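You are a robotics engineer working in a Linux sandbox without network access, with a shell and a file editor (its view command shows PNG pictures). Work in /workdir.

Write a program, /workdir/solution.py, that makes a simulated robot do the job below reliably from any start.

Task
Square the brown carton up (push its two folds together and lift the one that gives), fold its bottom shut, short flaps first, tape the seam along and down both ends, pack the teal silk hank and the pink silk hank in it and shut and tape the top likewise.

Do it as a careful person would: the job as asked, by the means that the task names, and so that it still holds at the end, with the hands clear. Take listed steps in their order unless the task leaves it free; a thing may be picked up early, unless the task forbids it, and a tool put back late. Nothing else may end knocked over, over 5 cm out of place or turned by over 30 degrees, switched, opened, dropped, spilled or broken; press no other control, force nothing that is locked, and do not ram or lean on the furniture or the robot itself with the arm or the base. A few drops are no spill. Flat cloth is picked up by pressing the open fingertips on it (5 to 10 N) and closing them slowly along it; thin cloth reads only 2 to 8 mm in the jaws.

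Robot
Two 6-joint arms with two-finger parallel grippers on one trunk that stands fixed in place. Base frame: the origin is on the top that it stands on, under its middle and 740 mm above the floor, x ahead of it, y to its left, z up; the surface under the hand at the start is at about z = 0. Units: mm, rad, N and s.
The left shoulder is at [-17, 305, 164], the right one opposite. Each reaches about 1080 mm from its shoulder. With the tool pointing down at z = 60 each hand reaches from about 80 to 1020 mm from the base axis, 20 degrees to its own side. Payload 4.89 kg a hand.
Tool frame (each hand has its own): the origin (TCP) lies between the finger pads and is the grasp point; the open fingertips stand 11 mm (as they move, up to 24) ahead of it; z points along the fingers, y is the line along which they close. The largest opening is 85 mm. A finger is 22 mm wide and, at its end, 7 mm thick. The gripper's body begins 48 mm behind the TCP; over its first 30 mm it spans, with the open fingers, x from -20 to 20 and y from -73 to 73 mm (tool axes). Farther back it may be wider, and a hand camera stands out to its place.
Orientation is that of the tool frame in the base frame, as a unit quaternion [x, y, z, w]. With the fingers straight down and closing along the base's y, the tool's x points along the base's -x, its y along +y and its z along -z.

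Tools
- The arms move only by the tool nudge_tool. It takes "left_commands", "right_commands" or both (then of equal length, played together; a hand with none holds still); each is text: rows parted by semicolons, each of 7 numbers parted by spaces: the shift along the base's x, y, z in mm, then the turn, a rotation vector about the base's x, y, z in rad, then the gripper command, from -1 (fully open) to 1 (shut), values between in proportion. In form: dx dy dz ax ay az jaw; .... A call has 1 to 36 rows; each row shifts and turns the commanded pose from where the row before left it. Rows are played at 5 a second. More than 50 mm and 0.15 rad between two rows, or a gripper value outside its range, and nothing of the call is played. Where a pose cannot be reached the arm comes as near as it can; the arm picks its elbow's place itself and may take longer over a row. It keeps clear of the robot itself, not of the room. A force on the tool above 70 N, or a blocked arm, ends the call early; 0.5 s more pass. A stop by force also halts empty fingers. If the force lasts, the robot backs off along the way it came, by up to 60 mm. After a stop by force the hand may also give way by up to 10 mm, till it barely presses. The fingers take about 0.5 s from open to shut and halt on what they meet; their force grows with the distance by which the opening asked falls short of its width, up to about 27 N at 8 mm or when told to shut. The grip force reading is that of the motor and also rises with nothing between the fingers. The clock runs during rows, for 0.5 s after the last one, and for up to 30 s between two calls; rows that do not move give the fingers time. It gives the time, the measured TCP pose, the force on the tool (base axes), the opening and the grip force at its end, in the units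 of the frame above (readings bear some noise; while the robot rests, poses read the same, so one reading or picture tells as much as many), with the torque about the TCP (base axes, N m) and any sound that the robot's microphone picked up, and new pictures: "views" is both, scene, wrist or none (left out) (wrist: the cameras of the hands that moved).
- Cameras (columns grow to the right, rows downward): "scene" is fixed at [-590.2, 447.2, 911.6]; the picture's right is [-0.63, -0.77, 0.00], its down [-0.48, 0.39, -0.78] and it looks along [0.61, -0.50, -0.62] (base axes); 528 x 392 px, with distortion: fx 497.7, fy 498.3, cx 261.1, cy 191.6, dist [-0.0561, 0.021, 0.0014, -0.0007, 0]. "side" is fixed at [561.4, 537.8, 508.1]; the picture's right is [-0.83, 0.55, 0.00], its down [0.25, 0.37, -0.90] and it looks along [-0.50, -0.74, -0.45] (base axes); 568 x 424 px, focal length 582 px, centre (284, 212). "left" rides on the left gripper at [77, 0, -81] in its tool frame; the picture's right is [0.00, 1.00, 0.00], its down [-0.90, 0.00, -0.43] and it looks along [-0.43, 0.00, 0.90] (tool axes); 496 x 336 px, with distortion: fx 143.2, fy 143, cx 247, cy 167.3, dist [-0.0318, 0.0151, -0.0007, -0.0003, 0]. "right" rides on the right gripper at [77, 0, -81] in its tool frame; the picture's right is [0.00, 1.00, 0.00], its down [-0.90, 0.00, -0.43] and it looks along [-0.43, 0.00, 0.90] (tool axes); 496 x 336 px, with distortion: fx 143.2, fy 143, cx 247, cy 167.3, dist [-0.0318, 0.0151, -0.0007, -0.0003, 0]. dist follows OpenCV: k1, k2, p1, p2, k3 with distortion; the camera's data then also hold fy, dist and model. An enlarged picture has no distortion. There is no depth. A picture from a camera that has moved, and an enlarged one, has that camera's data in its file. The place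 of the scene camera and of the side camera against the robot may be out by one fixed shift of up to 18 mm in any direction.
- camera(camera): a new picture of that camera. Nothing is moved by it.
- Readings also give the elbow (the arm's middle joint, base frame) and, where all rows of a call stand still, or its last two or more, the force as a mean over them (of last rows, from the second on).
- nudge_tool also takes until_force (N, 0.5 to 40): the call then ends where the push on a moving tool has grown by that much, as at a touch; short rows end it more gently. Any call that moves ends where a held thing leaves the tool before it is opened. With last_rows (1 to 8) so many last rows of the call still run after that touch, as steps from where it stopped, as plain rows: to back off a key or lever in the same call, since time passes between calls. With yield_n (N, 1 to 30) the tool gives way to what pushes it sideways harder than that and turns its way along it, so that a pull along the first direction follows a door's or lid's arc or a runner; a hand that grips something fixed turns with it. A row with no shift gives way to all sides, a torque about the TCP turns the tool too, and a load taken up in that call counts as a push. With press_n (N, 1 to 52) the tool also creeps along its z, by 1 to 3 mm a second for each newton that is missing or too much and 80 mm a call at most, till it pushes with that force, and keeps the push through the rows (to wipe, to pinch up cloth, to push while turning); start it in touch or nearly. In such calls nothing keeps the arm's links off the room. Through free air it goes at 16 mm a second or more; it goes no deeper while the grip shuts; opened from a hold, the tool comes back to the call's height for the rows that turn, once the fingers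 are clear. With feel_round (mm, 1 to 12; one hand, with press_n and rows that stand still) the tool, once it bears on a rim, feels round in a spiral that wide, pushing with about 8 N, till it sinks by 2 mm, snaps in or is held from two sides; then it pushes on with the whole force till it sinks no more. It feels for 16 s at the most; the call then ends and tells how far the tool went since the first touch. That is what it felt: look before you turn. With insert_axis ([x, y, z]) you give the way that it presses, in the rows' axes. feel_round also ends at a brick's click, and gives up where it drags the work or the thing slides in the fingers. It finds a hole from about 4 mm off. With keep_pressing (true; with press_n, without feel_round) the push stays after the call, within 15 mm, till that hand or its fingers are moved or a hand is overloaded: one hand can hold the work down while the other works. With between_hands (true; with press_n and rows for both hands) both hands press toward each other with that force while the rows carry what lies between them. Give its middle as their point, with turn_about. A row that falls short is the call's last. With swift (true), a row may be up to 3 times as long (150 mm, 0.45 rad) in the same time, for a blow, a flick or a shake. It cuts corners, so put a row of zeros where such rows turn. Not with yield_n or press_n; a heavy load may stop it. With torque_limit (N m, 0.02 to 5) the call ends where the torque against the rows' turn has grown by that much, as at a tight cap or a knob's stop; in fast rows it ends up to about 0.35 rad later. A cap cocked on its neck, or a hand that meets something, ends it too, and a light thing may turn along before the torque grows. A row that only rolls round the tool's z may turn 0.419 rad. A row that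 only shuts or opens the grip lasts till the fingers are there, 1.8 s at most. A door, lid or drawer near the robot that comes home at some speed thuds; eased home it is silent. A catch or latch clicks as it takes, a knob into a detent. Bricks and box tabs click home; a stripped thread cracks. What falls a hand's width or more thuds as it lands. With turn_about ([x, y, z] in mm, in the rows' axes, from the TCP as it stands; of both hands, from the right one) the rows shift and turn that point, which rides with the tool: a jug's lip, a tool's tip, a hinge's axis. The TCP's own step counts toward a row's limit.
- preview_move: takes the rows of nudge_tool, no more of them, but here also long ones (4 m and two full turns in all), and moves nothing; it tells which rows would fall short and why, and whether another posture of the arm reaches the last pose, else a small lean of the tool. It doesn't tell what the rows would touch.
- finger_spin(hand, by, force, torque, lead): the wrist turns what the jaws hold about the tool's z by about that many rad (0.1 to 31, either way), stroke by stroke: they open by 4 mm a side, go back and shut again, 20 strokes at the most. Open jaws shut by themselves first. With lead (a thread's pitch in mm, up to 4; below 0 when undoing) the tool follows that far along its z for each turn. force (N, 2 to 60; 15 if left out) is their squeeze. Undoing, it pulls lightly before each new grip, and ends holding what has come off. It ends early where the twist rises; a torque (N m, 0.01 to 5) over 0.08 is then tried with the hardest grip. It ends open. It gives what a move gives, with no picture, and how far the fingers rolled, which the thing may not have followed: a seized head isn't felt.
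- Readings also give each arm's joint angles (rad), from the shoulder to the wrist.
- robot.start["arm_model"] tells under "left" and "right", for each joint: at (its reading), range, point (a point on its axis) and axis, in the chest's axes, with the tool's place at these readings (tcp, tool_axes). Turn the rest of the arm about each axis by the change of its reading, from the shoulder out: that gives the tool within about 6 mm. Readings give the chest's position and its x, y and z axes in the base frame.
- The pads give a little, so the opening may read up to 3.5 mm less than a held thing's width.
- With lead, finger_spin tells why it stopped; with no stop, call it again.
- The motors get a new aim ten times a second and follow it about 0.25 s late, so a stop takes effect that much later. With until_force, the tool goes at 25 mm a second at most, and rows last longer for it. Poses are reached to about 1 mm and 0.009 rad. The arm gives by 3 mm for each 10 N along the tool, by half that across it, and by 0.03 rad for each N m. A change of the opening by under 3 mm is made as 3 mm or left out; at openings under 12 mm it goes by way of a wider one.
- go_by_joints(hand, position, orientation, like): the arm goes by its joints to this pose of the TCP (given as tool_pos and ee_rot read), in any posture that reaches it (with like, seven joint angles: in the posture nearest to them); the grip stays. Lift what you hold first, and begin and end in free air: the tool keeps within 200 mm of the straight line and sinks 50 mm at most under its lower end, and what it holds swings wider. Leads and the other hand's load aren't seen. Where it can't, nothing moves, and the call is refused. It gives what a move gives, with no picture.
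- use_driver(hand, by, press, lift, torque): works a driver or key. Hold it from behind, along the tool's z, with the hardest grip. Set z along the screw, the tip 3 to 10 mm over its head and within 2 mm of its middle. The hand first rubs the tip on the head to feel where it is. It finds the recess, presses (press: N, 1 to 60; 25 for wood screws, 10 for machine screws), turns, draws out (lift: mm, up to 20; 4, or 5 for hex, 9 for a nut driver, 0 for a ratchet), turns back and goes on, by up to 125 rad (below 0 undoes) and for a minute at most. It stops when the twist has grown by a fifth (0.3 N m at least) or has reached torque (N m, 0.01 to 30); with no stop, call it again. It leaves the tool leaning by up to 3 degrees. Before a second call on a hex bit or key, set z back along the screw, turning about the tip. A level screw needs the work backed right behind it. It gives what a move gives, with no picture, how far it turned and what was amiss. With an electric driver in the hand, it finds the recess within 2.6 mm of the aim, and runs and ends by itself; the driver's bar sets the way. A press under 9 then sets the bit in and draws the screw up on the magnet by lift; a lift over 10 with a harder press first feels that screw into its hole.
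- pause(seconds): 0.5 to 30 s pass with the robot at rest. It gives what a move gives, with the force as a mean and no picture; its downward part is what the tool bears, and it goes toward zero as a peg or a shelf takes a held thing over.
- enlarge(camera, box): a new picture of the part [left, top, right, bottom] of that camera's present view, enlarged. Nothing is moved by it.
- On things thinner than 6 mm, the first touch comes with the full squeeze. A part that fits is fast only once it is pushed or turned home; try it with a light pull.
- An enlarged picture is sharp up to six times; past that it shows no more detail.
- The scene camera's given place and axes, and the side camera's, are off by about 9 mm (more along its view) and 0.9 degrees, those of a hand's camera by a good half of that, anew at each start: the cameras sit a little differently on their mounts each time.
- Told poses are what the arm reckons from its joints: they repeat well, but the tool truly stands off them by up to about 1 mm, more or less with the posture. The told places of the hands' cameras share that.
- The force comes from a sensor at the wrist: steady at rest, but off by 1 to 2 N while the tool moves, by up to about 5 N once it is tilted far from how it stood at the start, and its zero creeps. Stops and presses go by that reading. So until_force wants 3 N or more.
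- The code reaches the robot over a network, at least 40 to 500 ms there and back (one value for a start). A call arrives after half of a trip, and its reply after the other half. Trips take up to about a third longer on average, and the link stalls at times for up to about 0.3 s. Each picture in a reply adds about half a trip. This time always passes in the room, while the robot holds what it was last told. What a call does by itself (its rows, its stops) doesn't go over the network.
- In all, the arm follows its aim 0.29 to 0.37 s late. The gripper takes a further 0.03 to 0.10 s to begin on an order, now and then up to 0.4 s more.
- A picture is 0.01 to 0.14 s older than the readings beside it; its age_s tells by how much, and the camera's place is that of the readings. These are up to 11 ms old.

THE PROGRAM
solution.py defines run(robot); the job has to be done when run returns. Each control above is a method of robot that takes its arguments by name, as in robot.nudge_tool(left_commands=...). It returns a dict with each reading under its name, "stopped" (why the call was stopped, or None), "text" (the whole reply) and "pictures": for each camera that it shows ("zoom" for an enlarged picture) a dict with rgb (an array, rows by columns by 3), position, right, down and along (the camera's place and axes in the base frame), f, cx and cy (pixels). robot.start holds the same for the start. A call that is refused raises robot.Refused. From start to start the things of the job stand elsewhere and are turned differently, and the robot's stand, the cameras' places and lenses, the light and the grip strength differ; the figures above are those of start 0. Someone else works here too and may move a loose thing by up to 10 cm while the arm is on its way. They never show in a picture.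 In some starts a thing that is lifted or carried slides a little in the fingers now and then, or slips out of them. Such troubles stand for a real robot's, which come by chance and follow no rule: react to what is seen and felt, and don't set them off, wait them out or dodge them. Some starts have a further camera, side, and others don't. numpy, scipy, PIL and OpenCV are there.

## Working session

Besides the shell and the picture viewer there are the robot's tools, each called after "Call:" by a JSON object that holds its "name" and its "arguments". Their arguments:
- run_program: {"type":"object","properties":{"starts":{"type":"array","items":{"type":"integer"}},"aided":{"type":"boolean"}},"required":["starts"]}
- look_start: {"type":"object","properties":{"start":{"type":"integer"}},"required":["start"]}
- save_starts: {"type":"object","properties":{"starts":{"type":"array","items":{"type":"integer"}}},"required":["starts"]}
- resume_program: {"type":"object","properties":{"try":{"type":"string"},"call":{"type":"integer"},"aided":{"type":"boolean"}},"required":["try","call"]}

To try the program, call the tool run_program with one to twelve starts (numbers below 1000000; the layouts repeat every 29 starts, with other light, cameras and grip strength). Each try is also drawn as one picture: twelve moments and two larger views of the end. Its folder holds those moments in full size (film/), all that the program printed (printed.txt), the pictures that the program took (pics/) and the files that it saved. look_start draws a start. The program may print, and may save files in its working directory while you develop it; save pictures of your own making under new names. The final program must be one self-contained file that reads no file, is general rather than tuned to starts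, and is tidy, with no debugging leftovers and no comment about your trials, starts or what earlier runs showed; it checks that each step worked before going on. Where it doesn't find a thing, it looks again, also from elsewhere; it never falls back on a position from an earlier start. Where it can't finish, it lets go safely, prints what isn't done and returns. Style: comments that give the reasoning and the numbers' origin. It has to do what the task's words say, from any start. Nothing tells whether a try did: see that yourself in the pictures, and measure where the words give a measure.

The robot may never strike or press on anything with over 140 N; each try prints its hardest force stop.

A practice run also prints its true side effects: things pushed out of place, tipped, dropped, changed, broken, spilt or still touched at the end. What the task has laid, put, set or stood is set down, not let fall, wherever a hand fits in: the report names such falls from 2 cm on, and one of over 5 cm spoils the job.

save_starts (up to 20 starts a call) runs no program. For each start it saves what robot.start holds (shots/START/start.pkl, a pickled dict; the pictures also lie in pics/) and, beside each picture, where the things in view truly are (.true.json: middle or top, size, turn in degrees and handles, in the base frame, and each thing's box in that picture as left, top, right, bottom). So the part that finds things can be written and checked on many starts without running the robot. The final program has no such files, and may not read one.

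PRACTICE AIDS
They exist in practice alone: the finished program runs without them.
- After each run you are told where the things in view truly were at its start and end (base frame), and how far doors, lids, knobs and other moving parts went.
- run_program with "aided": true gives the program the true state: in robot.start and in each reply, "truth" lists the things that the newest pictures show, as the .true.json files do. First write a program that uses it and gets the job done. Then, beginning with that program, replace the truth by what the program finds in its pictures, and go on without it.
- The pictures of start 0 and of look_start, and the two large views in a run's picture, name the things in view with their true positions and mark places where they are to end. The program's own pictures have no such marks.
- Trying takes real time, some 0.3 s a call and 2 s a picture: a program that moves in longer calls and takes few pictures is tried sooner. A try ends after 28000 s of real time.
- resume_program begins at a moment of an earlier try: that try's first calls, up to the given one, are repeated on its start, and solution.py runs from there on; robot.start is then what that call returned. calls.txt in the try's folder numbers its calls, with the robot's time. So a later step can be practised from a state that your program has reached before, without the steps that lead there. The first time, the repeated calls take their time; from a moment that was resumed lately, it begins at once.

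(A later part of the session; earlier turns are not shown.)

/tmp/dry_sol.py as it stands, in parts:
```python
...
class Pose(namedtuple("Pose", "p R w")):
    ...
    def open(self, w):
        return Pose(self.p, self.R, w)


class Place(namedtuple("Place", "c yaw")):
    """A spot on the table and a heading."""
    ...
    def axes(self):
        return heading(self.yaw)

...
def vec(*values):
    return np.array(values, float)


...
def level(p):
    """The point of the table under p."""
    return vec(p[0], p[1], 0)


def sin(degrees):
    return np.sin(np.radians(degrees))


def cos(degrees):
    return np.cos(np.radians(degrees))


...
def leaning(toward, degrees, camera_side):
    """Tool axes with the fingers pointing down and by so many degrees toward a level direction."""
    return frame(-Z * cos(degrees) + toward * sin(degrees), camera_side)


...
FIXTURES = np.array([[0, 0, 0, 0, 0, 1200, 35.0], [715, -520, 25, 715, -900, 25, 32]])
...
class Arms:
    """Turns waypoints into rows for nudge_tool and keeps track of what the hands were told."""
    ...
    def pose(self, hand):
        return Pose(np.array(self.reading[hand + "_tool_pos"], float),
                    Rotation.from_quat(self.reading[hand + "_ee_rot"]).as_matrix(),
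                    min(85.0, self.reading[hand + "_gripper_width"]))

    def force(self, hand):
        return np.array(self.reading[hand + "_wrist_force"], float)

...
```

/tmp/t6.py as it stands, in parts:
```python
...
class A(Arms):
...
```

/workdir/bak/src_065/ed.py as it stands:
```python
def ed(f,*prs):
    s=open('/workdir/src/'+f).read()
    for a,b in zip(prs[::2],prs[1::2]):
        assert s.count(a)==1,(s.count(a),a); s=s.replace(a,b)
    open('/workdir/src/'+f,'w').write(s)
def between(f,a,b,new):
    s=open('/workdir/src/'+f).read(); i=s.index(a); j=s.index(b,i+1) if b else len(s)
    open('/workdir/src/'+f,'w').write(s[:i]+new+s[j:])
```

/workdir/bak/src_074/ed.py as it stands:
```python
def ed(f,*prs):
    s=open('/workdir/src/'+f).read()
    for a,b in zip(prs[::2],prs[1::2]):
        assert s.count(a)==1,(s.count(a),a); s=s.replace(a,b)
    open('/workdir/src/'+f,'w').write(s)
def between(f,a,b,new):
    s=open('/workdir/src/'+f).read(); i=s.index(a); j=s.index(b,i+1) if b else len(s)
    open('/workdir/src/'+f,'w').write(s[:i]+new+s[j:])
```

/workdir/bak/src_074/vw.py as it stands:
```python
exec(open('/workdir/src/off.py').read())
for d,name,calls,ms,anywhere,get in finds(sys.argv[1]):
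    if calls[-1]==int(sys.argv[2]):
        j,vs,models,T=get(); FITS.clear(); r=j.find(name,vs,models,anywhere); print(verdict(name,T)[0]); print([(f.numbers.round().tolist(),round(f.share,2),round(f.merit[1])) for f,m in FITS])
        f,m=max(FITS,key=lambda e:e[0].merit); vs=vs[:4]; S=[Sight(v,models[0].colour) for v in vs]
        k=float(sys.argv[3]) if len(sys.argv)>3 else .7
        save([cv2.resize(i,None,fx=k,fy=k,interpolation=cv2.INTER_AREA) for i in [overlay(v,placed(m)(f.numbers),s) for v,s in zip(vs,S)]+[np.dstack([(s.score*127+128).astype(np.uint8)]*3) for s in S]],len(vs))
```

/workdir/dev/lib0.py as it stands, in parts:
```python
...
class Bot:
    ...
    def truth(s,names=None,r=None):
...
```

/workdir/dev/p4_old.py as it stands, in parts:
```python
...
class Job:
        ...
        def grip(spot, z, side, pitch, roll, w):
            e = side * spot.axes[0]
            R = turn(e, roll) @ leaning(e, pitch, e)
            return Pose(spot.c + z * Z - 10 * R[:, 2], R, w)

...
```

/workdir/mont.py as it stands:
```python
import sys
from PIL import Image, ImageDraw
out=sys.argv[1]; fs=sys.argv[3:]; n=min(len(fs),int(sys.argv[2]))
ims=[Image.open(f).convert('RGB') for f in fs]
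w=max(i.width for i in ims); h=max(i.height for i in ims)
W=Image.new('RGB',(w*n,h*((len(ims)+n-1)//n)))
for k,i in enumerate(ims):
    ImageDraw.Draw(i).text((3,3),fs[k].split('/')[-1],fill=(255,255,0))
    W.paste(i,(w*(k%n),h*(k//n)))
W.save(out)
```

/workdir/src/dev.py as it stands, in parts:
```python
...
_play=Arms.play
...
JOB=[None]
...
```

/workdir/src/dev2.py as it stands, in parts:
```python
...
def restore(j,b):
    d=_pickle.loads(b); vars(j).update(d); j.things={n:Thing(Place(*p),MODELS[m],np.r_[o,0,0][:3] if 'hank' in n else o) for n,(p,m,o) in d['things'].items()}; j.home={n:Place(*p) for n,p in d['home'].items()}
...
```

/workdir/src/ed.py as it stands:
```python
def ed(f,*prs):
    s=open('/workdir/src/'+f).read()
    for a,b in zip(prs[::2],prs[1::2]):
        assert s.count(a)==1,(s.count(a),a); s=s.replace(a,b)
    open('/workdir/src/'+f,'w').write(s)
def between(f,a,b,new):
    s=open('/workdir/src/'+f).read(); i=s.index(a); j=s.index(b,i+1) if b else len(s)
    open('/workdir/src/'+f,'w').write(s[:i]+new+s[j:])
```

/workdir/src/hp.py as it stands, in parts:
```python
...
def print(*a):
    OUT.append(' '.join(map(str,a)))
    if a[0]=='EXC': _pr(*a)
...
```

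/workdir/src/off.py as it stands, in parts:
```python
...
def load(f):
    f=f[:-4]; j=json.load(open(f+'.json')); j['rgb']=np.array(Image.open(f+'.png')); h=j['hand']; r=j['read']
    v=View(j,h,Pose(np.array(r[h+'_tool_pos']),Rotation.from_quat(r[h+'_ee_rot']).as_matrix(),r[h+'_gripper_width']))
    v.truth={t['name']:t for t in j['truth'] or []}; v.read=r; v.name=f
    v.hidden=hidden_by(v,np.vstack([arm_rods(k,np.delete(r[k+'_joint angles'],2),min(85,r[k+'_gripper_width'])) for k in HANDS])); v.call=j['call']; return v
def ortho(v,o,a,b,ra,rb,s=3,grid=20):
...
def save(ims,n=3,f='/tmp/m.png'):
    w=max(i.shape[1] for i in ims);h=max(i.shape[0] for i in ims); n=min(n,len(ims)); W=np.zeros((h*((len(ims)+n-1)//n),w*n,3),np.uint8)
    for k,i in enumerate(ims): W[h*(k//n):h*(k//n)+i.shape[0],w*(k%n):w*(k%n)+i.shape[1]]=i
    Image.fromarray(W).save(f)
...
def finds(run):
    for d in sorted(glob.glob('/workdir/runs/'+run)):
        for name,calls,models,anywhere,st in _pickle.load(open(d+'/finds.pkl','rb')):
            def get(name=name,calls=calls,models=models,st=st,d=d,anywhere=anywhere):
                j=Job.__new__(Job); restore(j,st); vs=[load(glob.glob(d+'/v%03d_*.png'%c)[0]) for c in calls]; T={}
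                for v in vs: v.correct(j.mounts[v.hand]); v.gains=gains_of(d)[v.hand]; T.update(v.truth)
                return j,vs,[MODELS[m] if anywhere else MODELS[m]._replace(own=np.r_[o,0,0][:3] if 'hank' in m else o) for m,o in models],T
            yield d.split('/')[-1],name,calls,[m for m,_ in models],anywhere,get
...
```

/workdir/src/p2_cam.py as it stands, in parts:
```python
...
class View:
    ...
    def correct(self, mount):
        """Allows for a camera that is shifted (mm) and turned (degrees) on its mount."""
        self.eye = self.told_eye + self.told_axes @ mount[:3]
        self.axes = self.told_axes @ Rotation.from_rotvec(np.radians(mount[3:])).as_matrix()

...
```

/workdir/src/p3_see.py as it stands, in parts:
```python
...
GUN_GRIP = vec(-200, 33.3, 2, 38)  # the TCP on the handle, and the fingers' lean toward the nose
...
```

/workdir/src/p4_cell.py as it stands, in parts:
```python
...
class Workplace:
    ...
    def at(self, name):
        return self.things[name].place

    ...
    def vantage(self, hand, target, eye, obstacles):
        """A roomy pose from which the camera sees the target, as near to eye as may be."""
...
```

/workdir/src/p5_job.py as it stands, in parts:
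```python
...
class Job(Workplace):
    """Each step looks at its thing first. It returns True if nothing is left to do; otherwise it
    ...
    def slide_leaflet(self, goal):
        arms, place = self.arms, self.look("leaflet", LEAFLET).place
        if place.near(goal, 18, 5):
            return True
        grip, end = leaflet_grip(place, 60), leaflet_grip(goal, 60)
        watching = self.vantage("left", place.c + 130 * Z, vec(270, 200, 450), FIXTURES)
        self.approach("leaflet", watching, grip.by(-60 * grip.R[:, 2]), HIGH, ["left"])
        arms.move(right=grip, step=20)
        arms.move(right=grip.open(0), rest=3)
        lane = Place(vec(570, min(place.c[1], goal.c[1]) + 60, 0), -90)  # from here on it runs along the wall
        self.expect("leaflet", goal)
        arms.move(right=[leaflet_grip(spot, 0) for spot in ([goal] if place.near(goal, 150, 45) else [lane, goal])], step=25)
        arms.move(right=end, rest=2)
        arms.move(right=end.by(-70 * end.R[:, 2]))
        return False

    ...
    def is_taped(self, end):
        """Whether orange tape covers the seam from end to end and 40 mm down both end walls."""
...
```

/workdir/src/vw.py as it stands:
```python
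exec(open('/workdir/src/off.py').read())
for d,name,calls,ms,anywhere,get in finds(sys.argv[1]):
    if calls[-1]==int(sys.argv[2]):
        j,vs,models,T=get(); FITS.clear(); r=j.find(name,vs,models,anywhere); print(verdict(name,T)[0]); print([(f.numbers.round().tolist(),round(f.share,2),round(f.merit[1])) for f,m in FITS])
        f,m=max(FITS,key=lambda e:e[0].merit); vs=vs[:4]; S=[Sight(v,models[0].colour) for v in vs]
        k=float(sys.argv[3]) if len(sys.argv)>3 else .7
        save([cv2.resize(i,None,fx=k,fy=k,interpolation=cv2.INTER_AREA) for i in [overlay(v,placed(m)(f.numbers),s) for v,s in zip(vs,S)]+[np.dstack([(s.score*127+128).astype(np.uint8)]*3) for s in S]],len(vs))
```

View /tmp/m.png

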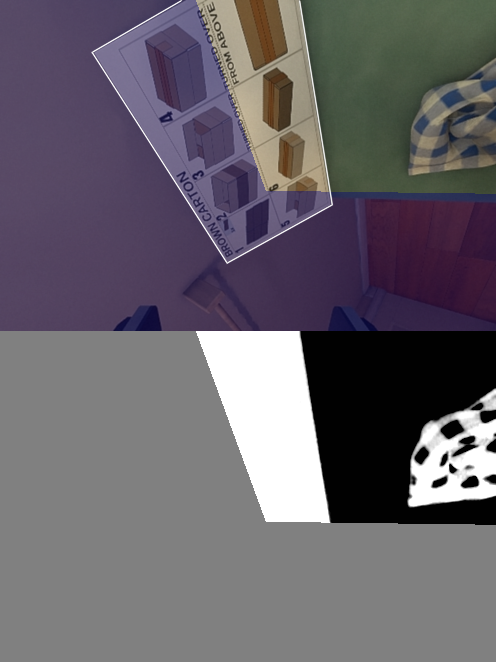

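```bash
cd /workdir/src && python3 - <<'E'
from ed import *
ed('p5_job.py','self.vantage("left", place.c + 130 * Z, vec(270, 200, 450), FIXTURES)','self.vantage("left", (place.c + 2 * grip.p) / 3, vec(270, 200, 450), FIXTURES)')
E
sed -n '/^8:seal/,/^9:/p' ../runs/074_start113/log.txt | grep -v '^#' | cut -c1-140; grep -h taped ../runs/074*/log.txt | sed 's/np.float64//g' | sort | uniq -c; ls ../runs/074_start113/*is_taped*.png
```

```text
8:seal#289
  look#293  GUN [523, -452, -69] err[2.6, -0.7, 0.7] s0.90/0.81 d0.3 
  look#296  TOP.long_in [464, 6, 1, 91, 47, 47, 85, 88] err[1.7, 1.5, 0.6] s0.98/0.92 d0.2 btf=46 Ftf=46 rtf=87
  near#299  GUN [522, -452, -69] err[1.5, -0.7, 0.6] s0.96/0.82 d0.7 
  grip#303 [-197.7   32.7    2.7   40. ]
   wall -117 3.8
  grip#306 [-197.5   31.4    2.    40.1]
   wall 121 6.7
  look#314  TOP.shut [462, 7, 1, 91, 83, 79, 83, 89] err[-0.7, 0.8, -0.4] s0.99/0.83 d0.3 
     vivid [0.34, 0.39, 0.39, 0.39, 0.39, 0.04]
     vivid [0.33, 0.32, 0.31, 0.31, 0.29, 0.29]
     vivid [0.22, 0.29, 0.32, 0.35, 0.35, 0.35]
     vivid [0.34, 0.31, 0.1, 0.0, 0.07, 0.25]
   taped [np.float64(0.9375), np.float64(1.0), np.float64(1.0), np.float64(0.6875)]
  look#322  GUN [520, -453, -70] err[0.8, -0.3, 0.2] s0.91/0.83 d0.3 
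  look#325  TOP.shut [464, 7, 1, 90, 82, 79, 84, 88] err[1.1, 0.8, 0.3] s0.98/0.85 d0.3 
  near#328  GUN [520, -453, -70] err[0.4, -0.9, 0.0] s0.96/0.81 d0.7 
  grip#332 [-198.9   32.     2.8   39.9]
   wall -117 4.6
  grip#335 [-198.5   31.5    2.1   39.9]
   wall 121 7.2
  look#343  TOP.long_in [464, 7, 1, 91, 71, 72, 83, 88] err[-0.5, 1.3, -0.2] s0.97/0.85 d0.2 
  look#348  GUN [521, -452, -70] err[1.3, -0.6, 0.5] s0.91/0.83 d0.3 
  look#351  TOP.shut [465, 7, 1, 90, 83, 80, 84, 88] err[1.0, 1.4, 0.5] s0.99/0.85 d0.3 
  near#354  GUN [520, -452, -70] err[0.4, -0.9, 0.3] s0.92/0.81 d0.7 
  grip#358 [-196.7   31.8    3.1   38.9]
   wall -117 3.3
  grip#361 [-197.1   31.4    2.9   39. ]
   wall 121 7.4
  look#369  TOP.long_in [465, 8, 1, 91, 65, 72, 83, 88] err[-0.4, 0.6, 0.1] s0.97/0.81 d0.2 
  look#374  GUN [521, -452, -69] err[2.1, -0.9, 0.7] s0.91/0.83 d0.3 
  look#377  TOP.shut [466, 8, 2, 90, 83, 81, 85, 89] err[1.3, 0.8, 0.8] s0.99/0.85 d0.3 
  near#380  GUN [521, -452, -69] err[1.3, -1.1, 0.5] s0.94/0.80 d0.7 
  grip#384 [-198.7   32.1    1.8   41. ]
   wall -117 3.9
  grip#387 [-198.4   31.1    1.8   41. ]
   wall 121 6.4
  look#395  TOP.long_in [466, 9, 2, 91, 70, 71, 83, 88] err[-0.4, 1.5, -0.4] s0.97/0.84 d0.2 
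  look#400  GUN [520, -452, -69] err[2.2, -0.9, 0.8] s0.91/0.83 d0.3 
  look#403  TOP.shut [467, 9, 2, 90, 82, 80, 85, 88] err[0.9, 1.4, 0.2] s0.99/0.86 d0.3 
  near#406  GUN [519, -453, -69] err[1.3, -1.3, 0.6] s0.97/0.86 d0.6 
  grip#410 [-197.5   31.9    2.9   39.6]
   wall -117 4.8
  grip#413 [-197.6   31.2    2.5   39.7]
   wall 121 4.1
  look#421  TOP.shut [466, 10, 2, 91, 81, 79, 83, 90] err[-0.6, 1.6, -0.2] s0.99/0.85 d0.2 
     vivid [0.36, 0.39, 0.4, 0.39, 0.39, -0.01]
     vivid [0.36, 0.34, 0.34, 0.34, 0.34, 0.32]
     vivid [0.2, 0.29, 0.31, 0.33, 0.33, 0.34]
     vivid [0.29, 0.29, 0.28, 0.26, 0.25, 0.24]
   taped [np.float64(0.9375), np.float64(1.0), np.float64(1.0), np.float64(1.0)]
9:drag_gun#425
      1    taped [(0.9375), (1.0), (1.0), (0.6875)]
      3    taped [(0.9375), (1.0), (1.0), (1.0)]
     15    taped [(1.0), (1.0), (1.0), (1.0)]
      1 #169 394.6 attempt:1812/seal:1570/is_taped:1649 l[-0.1 -0.3  0.2] w84 r[ 0.   0.3 -0.4] w85 
      1 #170 373.6 attempt:1812/seal:1570/is_taped:1649 l[ 0.2 -1.  -0.2] w84 r[ 0.  -0.2  0.4] w85 
      1 #170 396.1 attempt:1812/seal:1570/is_taped:1649 l[-0.2 -0.1  0.8] w84 r[ 0.1  0.7 -0.5] w85 
      1 #170 418.6 attempt:1812/seal:1570/is_taped:1649 l[ 0.4 -0.3  0.4] w84 r[-0.2 -0.1  0.5] w85 
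      1 #170 425.4 attempt:1812/seal:1570/is_taped:1649 l[ 0.  -1.  -0.6] w85 r[-0.1 -0.1  0.2] w85 
      1 #171 369.9 attempt:1812/seal:1570/is_taped:1649 l[ 0.8 -0.5  0. ] w85 r[0.2 0.5 0.5] w85 
      1 #171 374.8 attempt:1812/seal:1570/is_taped:1649 l[-0.5 -0.5  0. ] w84 r[-0.4  0.1 -0.1] w85 
      1 #171 401.5 attempt:1812/seal:1570/is_taped:1649 l[-0.1  0.   0.4] w84 r[-0.5 -0.6  0.7] w85 
      1 #171 420.1 attempt:1812/seal:1570/is_taped:1649 l[-0.2 -0.1  0.5] w84 r[-0.2  0.3  0.3] w85 
      1 #171 427.1 attempt:1812/seal:1570/is_taped:1649 l[-0.5 -1.1  0.2] w85 r[0.1 0.1 0.4] w85 
      1 #172 357.4 attempt:1812/seal:1570/is_taped:1649 l[ 0.7 -0.5  0.7] w84 r[ 1.  -0.3 -0.4] w85 
      1 #172 371.1 attempt:1812/seal:1570/is_taped:1649 l[0.3 0.4 0.4] w85 r[0.5 0.7 0.4] w85 
      1 #172 379.1 attempt:1812/seal:1570/is_taped:1649 l[ 0.5 -0.3 -0.1] w85 r[-0.4 -0.4  0.2] w85 
      1 #172 403.1 attempt:1812/seal:1570/is_taped:1649 l[-0.6 -0.5 -0.2] w84 r[ 0.4 -0.5  0.2] w85 
      1 #173 358.7 attempt:1812/seal:1570/is_taped:1649 l[ 0.9 -0.2  0.7] w84 r[0.3 0.9 0.1] w85 
      1 #173 380.4 attempt:1812/seal:1570/is_taped:1649 l[ 0.1 -0.4  0.3] w85 r[ 0.2 -0.3  0.5] w85 
      1 #244 459.7 attempt:1812/seal:1570/is_taped:1649 l[-0.3 -0.5  0. ] w84 r[-0.6 -0.1 -0.5] w85 
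      1 #245 461.1 attempt:1812/seal:1570/is_taped:1649 l[-0.7  0.5  0.2] w84 r[-0.5 -0.3 -0.4] w85 
      1 #302 650.7 attempt:1812/seal:1570/is_taped:1649 l[ 0.2 -0.9 -0.3] w84 r[-1.  -0.7 -0.2] w85 
      1 #303 652.0 attempt:1812/seal:1570/is_taped:1649 l[ 0.  -0.1 -0.3] w84 r[-0.7  0.   0.2] w85 
      1 #304 654.0 attempt:1812/seal:1570/is_taped:1649 l[ 0.6 -0.2  0.8] w84 r[0.  0.8 0.6] w85 
      1 #305 622.4 attempt:1812/seal:1570/is_taped:1649 l[ 0.9 -0.4  0.4] w85 r[0.2 0.3 0.1] w85 
      1 #305 655.2 attempt:1812/seal:1570/is_taped:1649 l[-0.1  0.   0.4] w84 r[0.1 1.  0.7] w85 
      1 #306 623.5 attempt:1812/seal:1570/is_taped:1649 l[ 0.9 -0.6  0.7] w85 r[0.3 0.9 0.6] w85 
      1 #315 719.6 attempt:1812/seal:1570/is_taped:1649 l[0.1 0.  0.4] w84 r[-0.3 -0.2 -0.3] w85 
      1 #315 725.4 attempt:1812/seal:1570/is_taped:1649 l[ 0.  -0.4  0.2] w84 r[ 0.2 -0.9  1.1] w85 
      1 #316 721.1 attempt:1812/seal:1570/is_taped:1649 l[-0.3  0.5  0. ] w84 r[-0.3 -0.1  0. ] w85 
      1 #316 726.7 attempt:1812/seal:1570/is_taped:1649 l[ 0.  -0.4  0.2] w84 r[-0.7 -0.9  0.9] w85 
      1 #316 760.1 attempt:1812/seal:1570/is_taped:1649 l[0.1 0.3 0.4] w85 r[-0.2  0.   0.3] w85 
      1 #316 775.5 attempt:1812/seal:1570/is_taped:1649 l[ 0.  -1.1 -0.9] w84 r[ 0.2  0.5 -0.2] w85 
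      1 #317 685.5 attempt:1812/seal:1570/is_taped:1649 l[ 0.5 -0.5 -0.3] w85 r[-0.2 -0.8  0.4] w85 
      1 #317 761.7 attempt:1812/seal:1570/is_taped:1649 l[0.3 0.5 0.3] w85 r[0.4 0.3 0.5] w85 
      1 #317 777.2 attempt:1812/seal:1570/is_taped:1649 l[-0.2 -1.6  0.1] w84 r[0.  0.5 0.6] w85 
      1 #318 686.9 attempt:1812/seal:1570/is_taped:1649 l[ 0.1 -0.5  0. ] w85 r[-0.2 -0.8  0.2] w85 
      1 #400 765.7 attempt:1812/seal:1570/is_taped:1649 l[-0.3  0.  -0.4] w84 r[-0.9 -1.4 -0.7] w85 
      1 #401 767.0 attempt:1812/seal:1570/is_taped:1649 l[-0.2  0.1  0.4] w84 r[-0.1 -0.6 -0.1] w85 
      1 #422 1016.1 attempt:1812/seal:1570/is_taped:1649 l[ 0.2 -0.6  0.5] w85 r[ 0.1 -1.   1. ] w85 
      1 #423 1017.4 attempt:1812/seal:1570/is_taped:1649 l[0.1 0.4 0.4] w85 r[ 0.1 -0.9  1.4] w85 
../runs/074_start113/v173_l_is_taped.png
../runs/074_start113/v174_r_is_taped.png
../runs/074_start113/v317_l_is_taped.png
../runs/074_start113/v318_r_is_taped.png
../runs/074_start113/v424_l_is_taped.png
../runs/074_start113/v425_r_is_taped.png
```

```bash
cd /workdir/src && python3 vw.py '074*113*' 343 0.9; cp /tmp/m.png /tmp/a.png; cd ../runs/074_start113; python3 ../../mont.py /tmp/m.png 3 v317* v318*png 2>/dev/null; python3 ../../mont.py /tmp/m.png 3 v317_l_is_taped.png v318_r_is_taped.png v425_r_is_taped.png
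```

```text
TOP.long_in [463, 7, 1, 91, 70, 72, 82, 88] err[-0.7, 1.2, -0.2] s0.96/0.86 d0.2 
[([464.0, 8.0, 1.0, 90.0, -33.0, -33.0, 1.0, -7.0], np.float64(0.29), 5838), ([463.0, 8.0, 1.0, 91.0, -34.0, -33.0, 86.0, 87.0], np.float64(0.55), 10765), ([463.0, 7.0, 1.0, 91.0, 70.0, 72.0, 82.0, 88.0], np.float64(0.96), 27576), ([464.0, 7.0, 1.0, 91.0, 77.0, 77.0, 82.0, 90.0], np.float64(0.97), 27255)]
```

View /tmp/m.png

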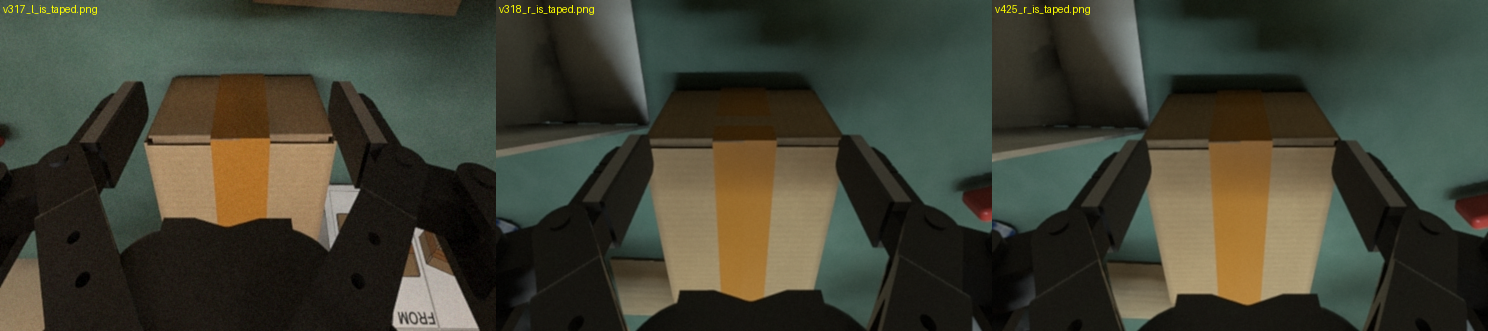

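View /tmp/a.png

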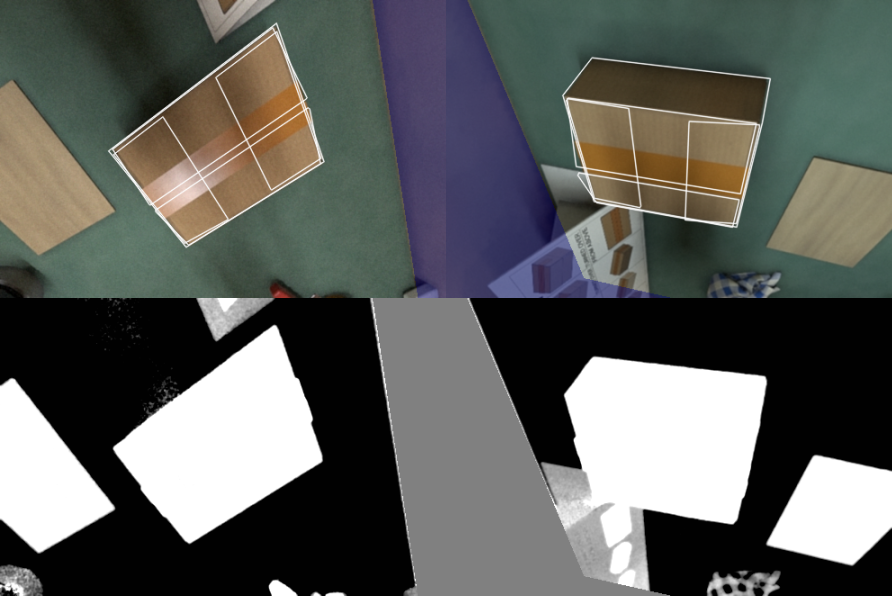

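```bash
cd /workdir/runs; sed -n '/near#299/,/look#314/p' 074_start113/log.txt | cut -c1-220; echo; sed -n '/near#406/,/look#421/p' 074_start113/log.txt | cut -c1-220 | tail -8; grep -h -A3 "wall 12" 074*/log.txt | grep -v '^--' | sed -E 's/attempt[^ ]*\/(tape:[0-9]+)/\1/' | cut -c1-120 | grep -c snap;  grep -h snap 074*/log.txt | sed -E 's/.*(tape:[0-9]+[^ ]*).*heard/\1/' | sort | uniq -c; ls 074_start113 | grep -v '^v\|^state'
```

```text
  near#299  GUN [522, -452, -69] err[1.5, -0.7, 0.6] s0.96/0.82 d0.7 
#300 677.9 attempt:1812/seal:1573/tape:1615 l[ 3.2 -0.3 14.7] w66 r[ 1.  -0.4  0. ] w50 
#301 679.6 attempt:1812/seal:1573/tape:1616 r[ 0.7 -1.7  0. ] w22 
#302 683.8 attempt:1812/seal:1573/tape:1618 r[-0.2 -0.1 -1.9] w22 
  grip#303 [-197.7   32.7    2.7   40. ]
#304 686.2 attempt:1812/seal:1573/tape:1622 r[ 3.6  0.1 -2.4] w22 
   wall -117 3.8
#305 694.2 attempt:1812/seal:1573/tape:1628 l[-1.2 -3.1 17.2] w81 r[ 1.2 -0.1  9. ] w22  heard: rip, rip
  grip#306 [-197.5   31.4    2.    40.1]
#307 700.3 attempt:1812/seal:1573/tape:1632 r[ 0.2 -0.8 -1.7] w22  heard: rip, rip, rip
#308 701.8 attempt:1812/seal:1573/tape:1633 r[-6.5 -0.3 -0.3] w22  heard: rip
   wall 121 6.7
#309 709.8 attempt:1812/seal:1573/tape:1639 r[ 0.9 -1.6 -1.8] w22  heard: rip, snap, rip, snap
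#310 711.5 attempt:1812/seal:1573/tape:1641 r[ 0.6 -1.2  0.2] w46 
#311 713.3 attempt:1812/seal:1573/tape:1642 l[-0.3 -1.8  0.1] w84 r[ 1.2 -0.7 -0.4] w46 
#312 717.8 attempt:1812/seal:1570 l[-0.3  0.3  0.2] w84 r[-0.1 -0.6  1.5] w85 
  look#314  TOP.shut [462, 7, 1, 91, 83, 79, 83, 89] err[-0.7, 0.8, -0.4] s0.99/0.83 d0.3 

#414 991.0 attempt:1812/seal:1573/tape:1632 r[ 0.2 -0.1 -2.3] w22  heard: rip, rip, rip
#415 992.5 attempt:1812/seal:1573/tape:1633 r[-3.9 -0.6 -1.9] w22  heard: rip
   wall 121 4.1
#416 1000.5 attempt:1812/seal:1573/tape:1639 r[ 0.5 -0.6 -1.2] w22  heard: rip, snap, rip, snap
#417 1002.2 attempt:1812/seal:1573/tape:1641 r[ 1.3 -0.7  0.4] w46 
#418 1004.0 attempt:1812/seal:1573/tape:1642 l[-0.3 -1.7  0.5] w85 r[ 1.  -0.8  0.3] w46 
#419 1008.5 attempt:1812/seal:1570 l[ 0.4  0.1 -0.1] w85 r[ 0.  -0.3  1.5] w85 
  look#421  TOP.shut [466, 10, 2, 91, 81, 79, 83, 90] err[-0.6, 1.6, -0.2] s0.99/0.85 d0.2 
22
      8 tape:1628: rip, snap, rip, rip, rip
      4 tape:1628: snap, rip, rip, rip
      9 tape:1639: rip, snap
     12 tape:1639: rip, snap, rip, snap
      1 tape:1639: snap, rip, snap
calls.txt
film
film.png
finds.pkl
last.pkl
log.txt
pics
printed.txt
solution.py
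```

```bash
cd /workdir/runs; for d in 074* 061*; do echo -n "$d "; grep -h -E "heard|^[48]:seal" $d/log.txt | sed -E 's/.*(tape|[a-z_]+):1?([0-9]+)[^ ]* .*heard:/|/; s/rip/r/g; s/snap/S/g; s/, //g; s/#.*//' | tr -d '\n' | cut -c1-170; echo; done; python3 - <<'E'
import pickle
r,T=pickle.load(open('/workdir/runs/074_start113/last.pkl','rb'))
for k,t in T.items(): print(k,{a:b for a,b in t.items() if a not in('name','box')} if 'tape' in k else '')
E
ls /workdir/dev /workdir/pics | head -40
```

```text
074_start104 4:seal| rrr| rrr| r| rS8:seal| r| rSrrr| rrr| r| rSrS

074_start105 4:seal| rrr| rrr| r| rS8:seal| r| rSrrr| rrr| r| rSrS

074_start106 4:seal| rrr| rrr| r| rS8:seal| r| Srrr| rrr| r| rSrS

074_start107 4:seal| rrr| rrr| r| rS8:seal| r| Srrr| rrr| r| rSrS

074_start108 4:seal| rrr| rrr| r| rS8:seal| r| rSrrr| rrr| r| rSrS

074_start109 4:seal| rrr| rrr| r| rS8:seal| r| rSrrr| rrr| r| r| SrS

074_start110 
074_start111 4:seal| rrr| rrr| r| rS8:seal| r| rSrrr| rrr| r| rSrS

074_start112 4:seal| rrr| rrr| r| rS8:seal| r| rSrrr| rrr| r| rSrS

074_start113 4:seal| rrr| rrr| r| rS8:seal| rr| rrr| r| rSrS| r| rSrrr| rrr| r| rSrS| r| Srrr| rrr| r| rSrS| r| Srrr| rrr| r| rSrS| r| rSrrr| rrr| r| rSrS

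061_start11 4:seal| rrr| rrrrS| rSrrr| rrrrSrS

061_start2 4:seal| rrr| rrrS| rrr| rrrS| rrr| rrrS

061_start4 4:seal| rrr| rrrrS| rSrrr| rrrrSrS

061_start7 4:seal| rrr| rrrrS

brown carton 
teal silk hank 
brown carton inside 
pink silk hank 
carton leaflet 
blue towel 
brown carton back top flap 
red tape gun {'centre': [196.0, -608.0, 29.0], 'size': [307.0, 125.0, 58.0], 'yaw': 12.0, 'tilt': 0, 'foot_top_z': [0.0, 58.0], 'handles': [[108.0, -645.0, 29.0]]}
order board 
brown carton front top flap 
brown carton left top flap 
brown carton back wall 
brown carton left wall 
brown carton left bottom flap 
brown carton front bottom flap 
brown carton back bottom flap 
brown carton right wall 
brown carton right top flap 
brown carton right bottom flap 
/workdir/dev:
dev2_old.py
dev_old.py
dr
dry.py
e.py
e_flip.py
e_gun.py
e_slip.py
e_sq.py
e_sq2.py
e_t.py
kin.py
lay.py
lib0.py
mk
p4_old.py
pre.py
show
util.py
vis.py

/workdir/pics:
```

```bash
cd /workdir/src; grep -n '^8:seal' ../runs/074_start104/log.txt; ls ../runs/074_start104 | grep state | tr '\n' ' '; ls ../runs/074_start104/*leaflet*.png; python3 - <<'E'
exec(open('/workdir/src/off.py').read())
fs=sorted(glob.glob('/workdir/runs/074_start104/*leaflet*.png')); v=load(fs[-4]); t=v.truth['carton leaflet']; p=Place(level(t['centre']),t['yaw']); e,n=p.axes; up=sin(30.3)*n+cos(30.3)*Z
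save([ortho(load(f),p.c-98.5*n,e,up,(-220,220),(0,310),1.7,0) for f in fs[-5:-3]],2)
E
ls ../runs | head -5; ls ../runs/003*/ | head
```

```text
245:8:seal#278
state_1.txt state_108.txt state_111.txt state_118.txt state_128.txt state_131.txt state_144.txt state_167.txt state_174.txt state_183.txt state_19.txt state_195.txt state_205.txt state_208.txt state_226.txt state_245.txt state_254.txt state_264.txt state_275.txt state_278.txt state_300.txt state_307.txt state_31.txt state_321.txt state_325.txt state_338.txt state_343.txt state_355.txt state_36.txt state_49.txt state_64.txt state_81.txt state_96.txt ../runs/074_start104/v021_l_leaflet.png
../runs/074_start104/v023_l_leaflet.png
../runs/074_start104/v026_l_leaflet.png
../runs/074_start104/v033_l_leaflet.png
../runs/074_start104/v036_l_leaflet.png
../runs/074_start104/v345_l_leaflet.png
../runs/074_start104/v347_l_leaflet.png
../runs/074_start104/v350_l_leaflet.png
../runs/074_start104/v357_l_leaflet.png
../runs/074_start104/v359_l_leaflet.png
003_start5
004_start17
005_start1
006_start1
007_start1
calls.txt
film
film.png
pics
printed.txt
solution.py
z0.png
z1.png
z2.png
z3.png
```

View /tmp/m.png

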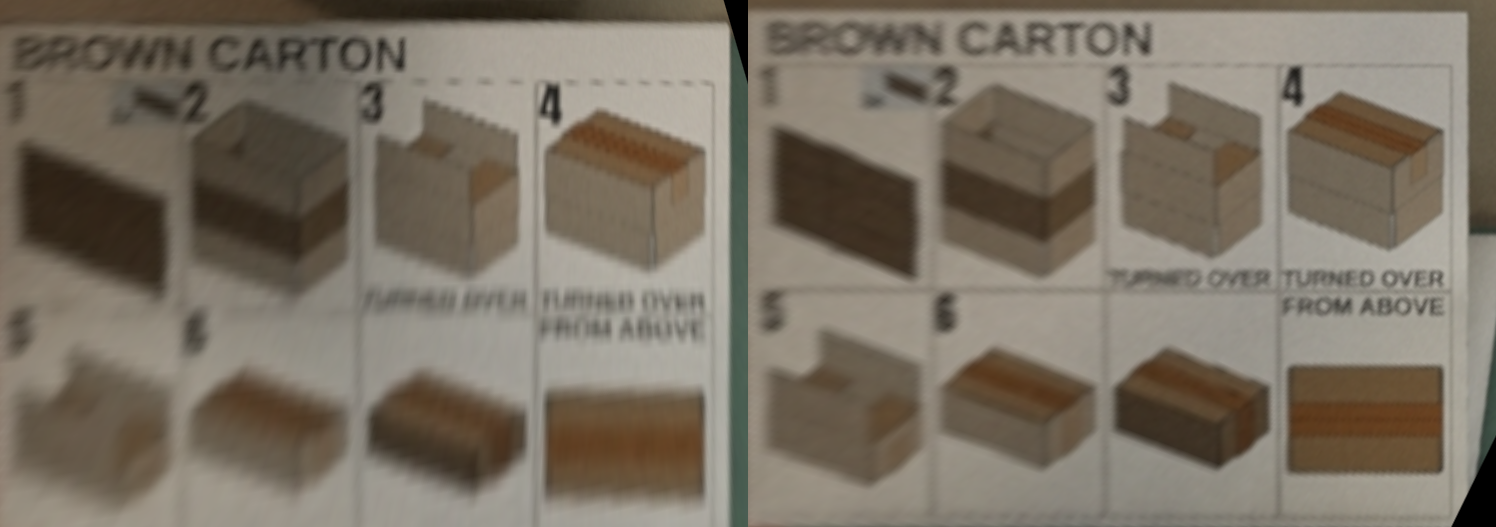

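```bash
cd /workdir/src; cat > e.py <<'E'
STOP=9
def fine(s,**k):
    if 'right' not in s.least_opening: return _play(s,**k)
    rows=s.rows; j=JOB[0]; P=j.at('carton'); e=P.axes[0]
    for row in rows:
        s.rows=[row]; _play(s,**k)
        p=s.pose('right'); A=p.R@leaning(X,GUN_GRIP[3],X).T; r=p.p-A@GUN_GRIP[:3]-P.c
        h=re.findall('heard: (.*)',s.reading['text'])
        if 'right' in row and r[2]<130 and (abs(r@e)>100 or h): print('#%d s%.0f z%.0f t%.0f'%(SPY.calls,-r@e,r[2]-95,np.degrees(np.arcsin(A[:,0]@e))),s.force('right')[::2],*h,end='; ')
    return True
Arms.play=fine
E
./mk 074_start104 278
```

```text
(no output)
```

Call:
{"name": "resume_program", "arguments": {"try": "074_start104", "call": 278, "aided": true}}

```text
start 104: the program ran to its end; ended at 620 s after 21 calls; force stops 0; side effects: post carton back top is still touched; post carton front top is still touched; post gun is still touched; picture: runs/077_start104/film.png
truly, at the start (base frame, mm): brown carton middle [116.0, -170.0, 2.0], turned -111.0 degrees; teal silk hank middle [244.0, 153.0, 27.0], turned -73.0 degrees; brown carton inside top [79.0, -156.0, 79.0], turned -111.0 degrees; pink silk hank middle [162.0, 128.0, 27.0], turned -73.0 degrees; carton leaflet middle [490.0, -206.0, 133.0], turned -86.0 degrees; red tape gun middle [228.0, -606.0, 29.0], turned 2.0 degrees; order board middle [203.0, 140.0, 3.0], turned -163.0 degrees; blue towel middle [290.0, 366.0, 26.0], its own corners [[234.0, 280.0, 9.0], [267.0, 335.0, 1.0], [325.0, 450.0, 1.0], [230.0, 330.0, 14.0]], 16% lying open
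truly, at the end (base frame, mm): brown carton middle [467.0, -64.0, 47.0], turned 179.0 degrees; teal silk hank middle [499.0, 12.0, 27.0], turned -91.0 degrees; brown carton inside top [469.0, 12.0, 8.0], turned 179.0 degrees; pink silk hank middle [438.0, 13.0, 27.0], turned 89.0 degrees; brown carton front top flap middle [468.0, -26.0, 93.0], turned to 90.3 degrees (shut 90.0, open 0.0); brown carton back top flap middle [468.0, 51.0, 93.0], turned to 90.3 degrees (shut 90.0, open 0.0); brown carton right top flap middle [394.0, 14.0, 89.0], turned to 90.0 degrees (shut 90.0, open 0.0); red tape gun middle [597.0, -233.0, 191.0], turned -72.0 degrees; brown carton left top flap middle [542.0, 10.0, 89.0], turned to 90.0 degrees (shut 90.0, open 0.0); brown carton back wall middle [469.0, 89.0, 47.0], turned to 90.7 degrees (shut 90.0, open 0.0); brown carton right wall middle [356.0, 15.0, 47.0], turned to 89.3 degrees (shut 90.0, open 0.0); brown carton front bottom flap middle [468.0, -26.0, 2.0], turned to 90.1 degrees (shut 90.0, open 0.0); brown carton back bottom flap middle [468.0, 51.0, 2.0], turned to 90.0 degrees (shut 90.0, open 0.0); brown carton left bottom flap middle [542.0, 10.0, 5.0], turned to 89.7 degrees (shut 90.0, open 0.0); brown carton left wall middle [580.0, 10.0, 47.0], turned to 89.3 degrees (shut 90.0, open 0.0); order board middle [203.0, 140.0, 3.0], turned -163.0 degrees
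truly, parts that move: brown carton back top flap turns from 90 (shut) to 0 (open) degrees: 0 at the start, -67.3 to 90.3 on the way, 90.3 at the end; brown carton front top flap turns from 90 (shut) to 0 (open) degrees: 0 at the start, -70 to 90.3 on the way, 90.3 at the end; brown carton left top flap turns from 90 (shut) to 0 (open) degrees: 0 at the start, 0 to 155.5 on the way, 90 at the end; brown carton back wall turns from 90 (shut) to 0 (open) degrees: 178 at the start, 45.2 to 178 on the way, 90.7 at the end; brown carton left wall turns from 90 (shut) to 0 (open) degrees: 2 at the start, 2 to 134.8 on the way, 89.3 at the end; brown carton left bottom flap turns from 90 (shut) to 0 (open) degrees: 0 at the start, 0 to 160.2 on the way, 89.7 at the end; brown carton front bottom flap turns from 90 (shut) to 0 (open) degrees: 0 at the start, 0 to 90.3 on the way, 90.1 at the end; brown carton back bottom flap turns from 90 (shut) to 0 (open) degrees: 0 at the start, 0 to 90.3 on the way, 90 at the end
```

```bash
cd /workdir/src; W=4000 ./show
```

```text
== runs/077_start104
8#278
EXC TypeError("print() got an unexpected keyword argument 'end'") [('attempt', 1829), ('_c', 2010), ('complete', 1816), ('wrapped', 2008), ('seal', 1590), ('tape', 1635), ('move', 302), ('fine', 2021)] if 'right' in row and r[2]<130 and (abs(r@e)>100 or h): print('#%d s%.0f z%.0f t%.0f'%(SPY.calls,-r@e,r[2]-95,np.degrees(np.arcsin
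10:15:04
```

```bash
cd /workdir/src; sed -i "s/: print('#%d s/: _b.print('#%d s/" e.py; ./mk 074_start104 278
```

```text
(no output)
```

Call:
{"name": "resume_program", "arguments": {"try": "074_start104", "call": 278, "aided": true}}

```text
start 104: the program ran to its end; ended at 754 s after 138 calls; force stops 0; side effects: none; picture: runs/078_start104/film.png
truly, at the start (base frame, mm): brown carton middle [116.0, -170.0, 2.0], turned -111.0 degrees; teal silk hank middle [244.0, 153.0, 27.0], turned -73.0 degrees; brown carton inside top [79.0, -156.0, 79.0], turned -111.0 degrees; pink silk hank middle [162.0, 128.0, 27.0], turned -73.0 degrees; carton leaflet middle [490.0, -206.0, 133.0], turned -86.0 degrees; red tape gun middle [228.0, -606.0, 29.0], turned 2.0 degrees; order board middle [203.0, 140.0, 3.0], turned -163.0 degrees; blue towel middle [290.0, 366.0, 26.0], its own corners [[234.0, 280.0, 9.0], [267.0, 335.0, 1.0], [325.0, 450.0, 1.0], [230.0, 330.0, 14.0]], 16% lying open
truly, at the end (base frame, mm): brown carton middle [469.0, -63.0, 47.0], turned 179.0 degrees; teal silk hank middle [500.0, 14.0, 27.0], turned -90.0 degrees; pink silk hank middle [440.0, 14.0, 27.0], turned 90.0 degrees; red tape gun middle [499.0, -421.0, 29.0], turned -71.0 degrees; blue towel middle [288.0, 371.0, 18.0], its own corners [[220.0, 285.0, 10.0], [267.0, 335.0, 1.0], [326.0, 451.0, 1.0], [203.0, 354.0, 1.0]], 20% lying open; brown carton back top flap middle [469.0, 52.0, 93.0], turned to 90.3 degrees (shut 90.0, open 0.0); carton leaflet middle [623.0, 328.0, 133.0], turned -90.0 degrees; brown carton back wall middle [470.0, 90.0, 47.0], turned to 90.7 degrees (shut 90.0, open 0.0); brown carton right top flap middle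 [396.0, 15.0, 89.0], turned to 90.0 degrees (shut 90.0, open 0.0); brown carton right wall middle [357.0, 15.0, 47.0], turned to 89.3 degrees (shut 90.0, open 0.0); brown carton front top flap middle [469.0, -25.0, 93.0], turned to 90.2 degrees (shut 90.0, open 0.0); brown carton left top flap middle [543.0, 12.0, 89.0], turned to 90.0 degrees (shut 90.0, open 0.0); order board middle [203.0, 140.0, 3.0], turned -163.0 degrees
truly, parts that move: brown carton front top flap turns from 90 (shut) to 0 (open) degrees: 45.9 at the start, 45.9 to 90.4 on the way, 90.2 at the end; brown carton back top flap turns from 90 (shut) to 0 (open) degrees: 46 at the start, 46 to 90.4 on the way, 90.3 at the end; brown carton right top flap turns from 90 (shut) to 0 (open) degrees: 89.1 at the start, 89.1 to 90.8 on the way, 90 at the end; brown carton left top flap turns from 90 (shut) to 0 (open) degrees: 87.2 at the start, 87.2 to 90.6 on the way, 90 at the end; brown carton right wall turns from 90 (shut) to 0 (open) degrees: 89.3 at the start, 89.3 to 89.3 on the way, 89.3 at the end; brown carton back wall turns from 90 (shut) to 0 (open) degrees: 90.7 at the start, 90.7 to 90.7 on the way, 90.7 at the end; brown carton left wall turns from 90 (shut) to 0 (open) degrees: 89.3 at the start, 89.3 to 89.3 on the way, 89.3 at the end; brown carton front bottom flap turns from 90 (shut) to 0 (open) degrees: 90.1 at the start, 90 to 90.1 on the way, 90 at the end
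```

```bash
cd /workdir/src; W=4000 ./show
```

```text
== runs/078_start104
8#278
#298 s-109 z-28 t11 [-0.3 -4.3]; #299 s-119 z-18 t9 [-0.5 -3.9]; #300 s-129 z-4 t8 [-0.3 -4. ]; #301 s-138 z14 t6 [-0.4 -4.3]; #303 s-147 z12 t5 [ 0.  -4.4]; #304 s-144 z-11 t5 [-0.2 -4.7]; #305 s-140 z-34 t5 [-0.1 -4.2]; #306 s-138 z-57 t5 [-0.3 -4.4]; #308 s-127 z-58 t5 [ 0.3 -4.6]; #309 s-124 z-58 t7 [ 4.3 -4.1]; #310 s-124 z-58 t7 [ 4.  -4.2]; #311 s-123 z-48 t7 [ 4.6 -4.8] rip; #312 s-123 z-37 t7 [ 4.3 -5.4] snap, rip; #313 s-123 z-27 t7 [ 4.3 -5. ]; #314 s-123 z-16 t7 [ 4.  -5.5] rip; #315 s-122 z-5 t7 [ 4.2 -5.1]; #316 s-123 z3 t5 [-0.3 -4.7]; #317 s-120 z17 t5 [-0.7 -4.8]; #318 s-103 z16 t5 [ 0.  -4.5]; #319 s-103 z12 t5 [1.3 5.5] rip; #320 s-103 z12 t5 [1.4 5.3]; #321 s-86 z12 t6 [1.1 6. ] rip; #323 s-50 z12 t6 [1.2 5.8] rip; #324 s-33 z12 t6 [1.9 6.9] rip; #349 s-12 z12 t16 [1.9 8.9] rip; #351 s7 z12 t21 [1.1 4.3] rip; #354 s22 z11 t32 [1.7 6.6] rip; #357 s46 z10 t41 [1.3 3.3] rip; #359 s62 z10 t47 [1.4 3.5] rip; #361 s80 z10 t53 [1.3 3.1] rip; #363 s107 z10 t56 [1.5 2.9] rip; #364 s123 z2 t54 [-0.8 -1.8]; #365 s134 z2 t54 [ 1.  -4.5]; #366 s135 z-8 t54 [ 0.4 -4. ]; #367 s134 z-19 t54 [ 0.2 -3.8]; #368 s128 z-19 t54 [ 0.1 -4.5]; #369 s126 z-21 t53 [-6.1 -2.5] rip; #370 s125 z-21 t53 [-5.9 -2.8]; #371 s125 z-21 t53 [-6.6 -2.5]; #372 s125 z-31 t53 [-6.9 -1. ]; #373 s125 z-41 t53 [-6.3 -1. ] rip; #374 s125 z-52 t53 [-5.9 -1.9] snap, rip; #375 s125 z-61 t53 [-6.6 -1.1]; #376 s124 z-64 t49 [-4.9 -4.1]; #377 s124 z-65 t45 [-3.3 -5.7]; #378 s124 z-63 t42 [-2.9 -5.4]; #379 s125 z-62 t39 [-6.7 -2. ] snap; #380 s128 z-60 t35 [-8.2 -0.9]; #381 s128 z-60 t35 [-8.1 -0.9]; #382 s135 z-59 t36 [-0.1 -4.4]; #383 s136 z-31 t32 [ 0.3 -4.3]; #384 s136 z-2 t29 [ 0.4 -5.1]; #385 s136 z28 t25 [ 0.  -4.5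]; #386 s112 z31 t23 [-0.1 -4.6]; END 415 754s 
10:18:51
```

```bash
cd /workdir/src; : > e.py; python3 - <<'E'
exec(open('/workdir/src/off.py').read())
ims=[]
for f in sorted(glob.glob('/workdir/runs/074_start11[23]/*is_taped.png'))+sorted(glob.glob('/workdir/runs/074_start10[489]/v1*is_taped.png')):
    v=load(f); d=os.path.dirname(f); st=[x for x in _pickle.load(open(d+'/finds.pkl','rb')) if x[1][-1]>v.call][0][4]; j=Job.__new__(Job); restore(j,st); v.correct(j.mounts[v.hand])
    P=j.at('carton'); e,t=P.axes; o=-e if v.hand=='left' else e; top=169 if v.call<200 else 95
    im=ortho(v,P.c+114*o+top*Z,t,Z,(-50,50),(-100,10),1.9,10); ims.append(np.clip(im*1.8,0,255).astype(np.uint8))
save(ims,8)
E
```

```text
(no output)
```

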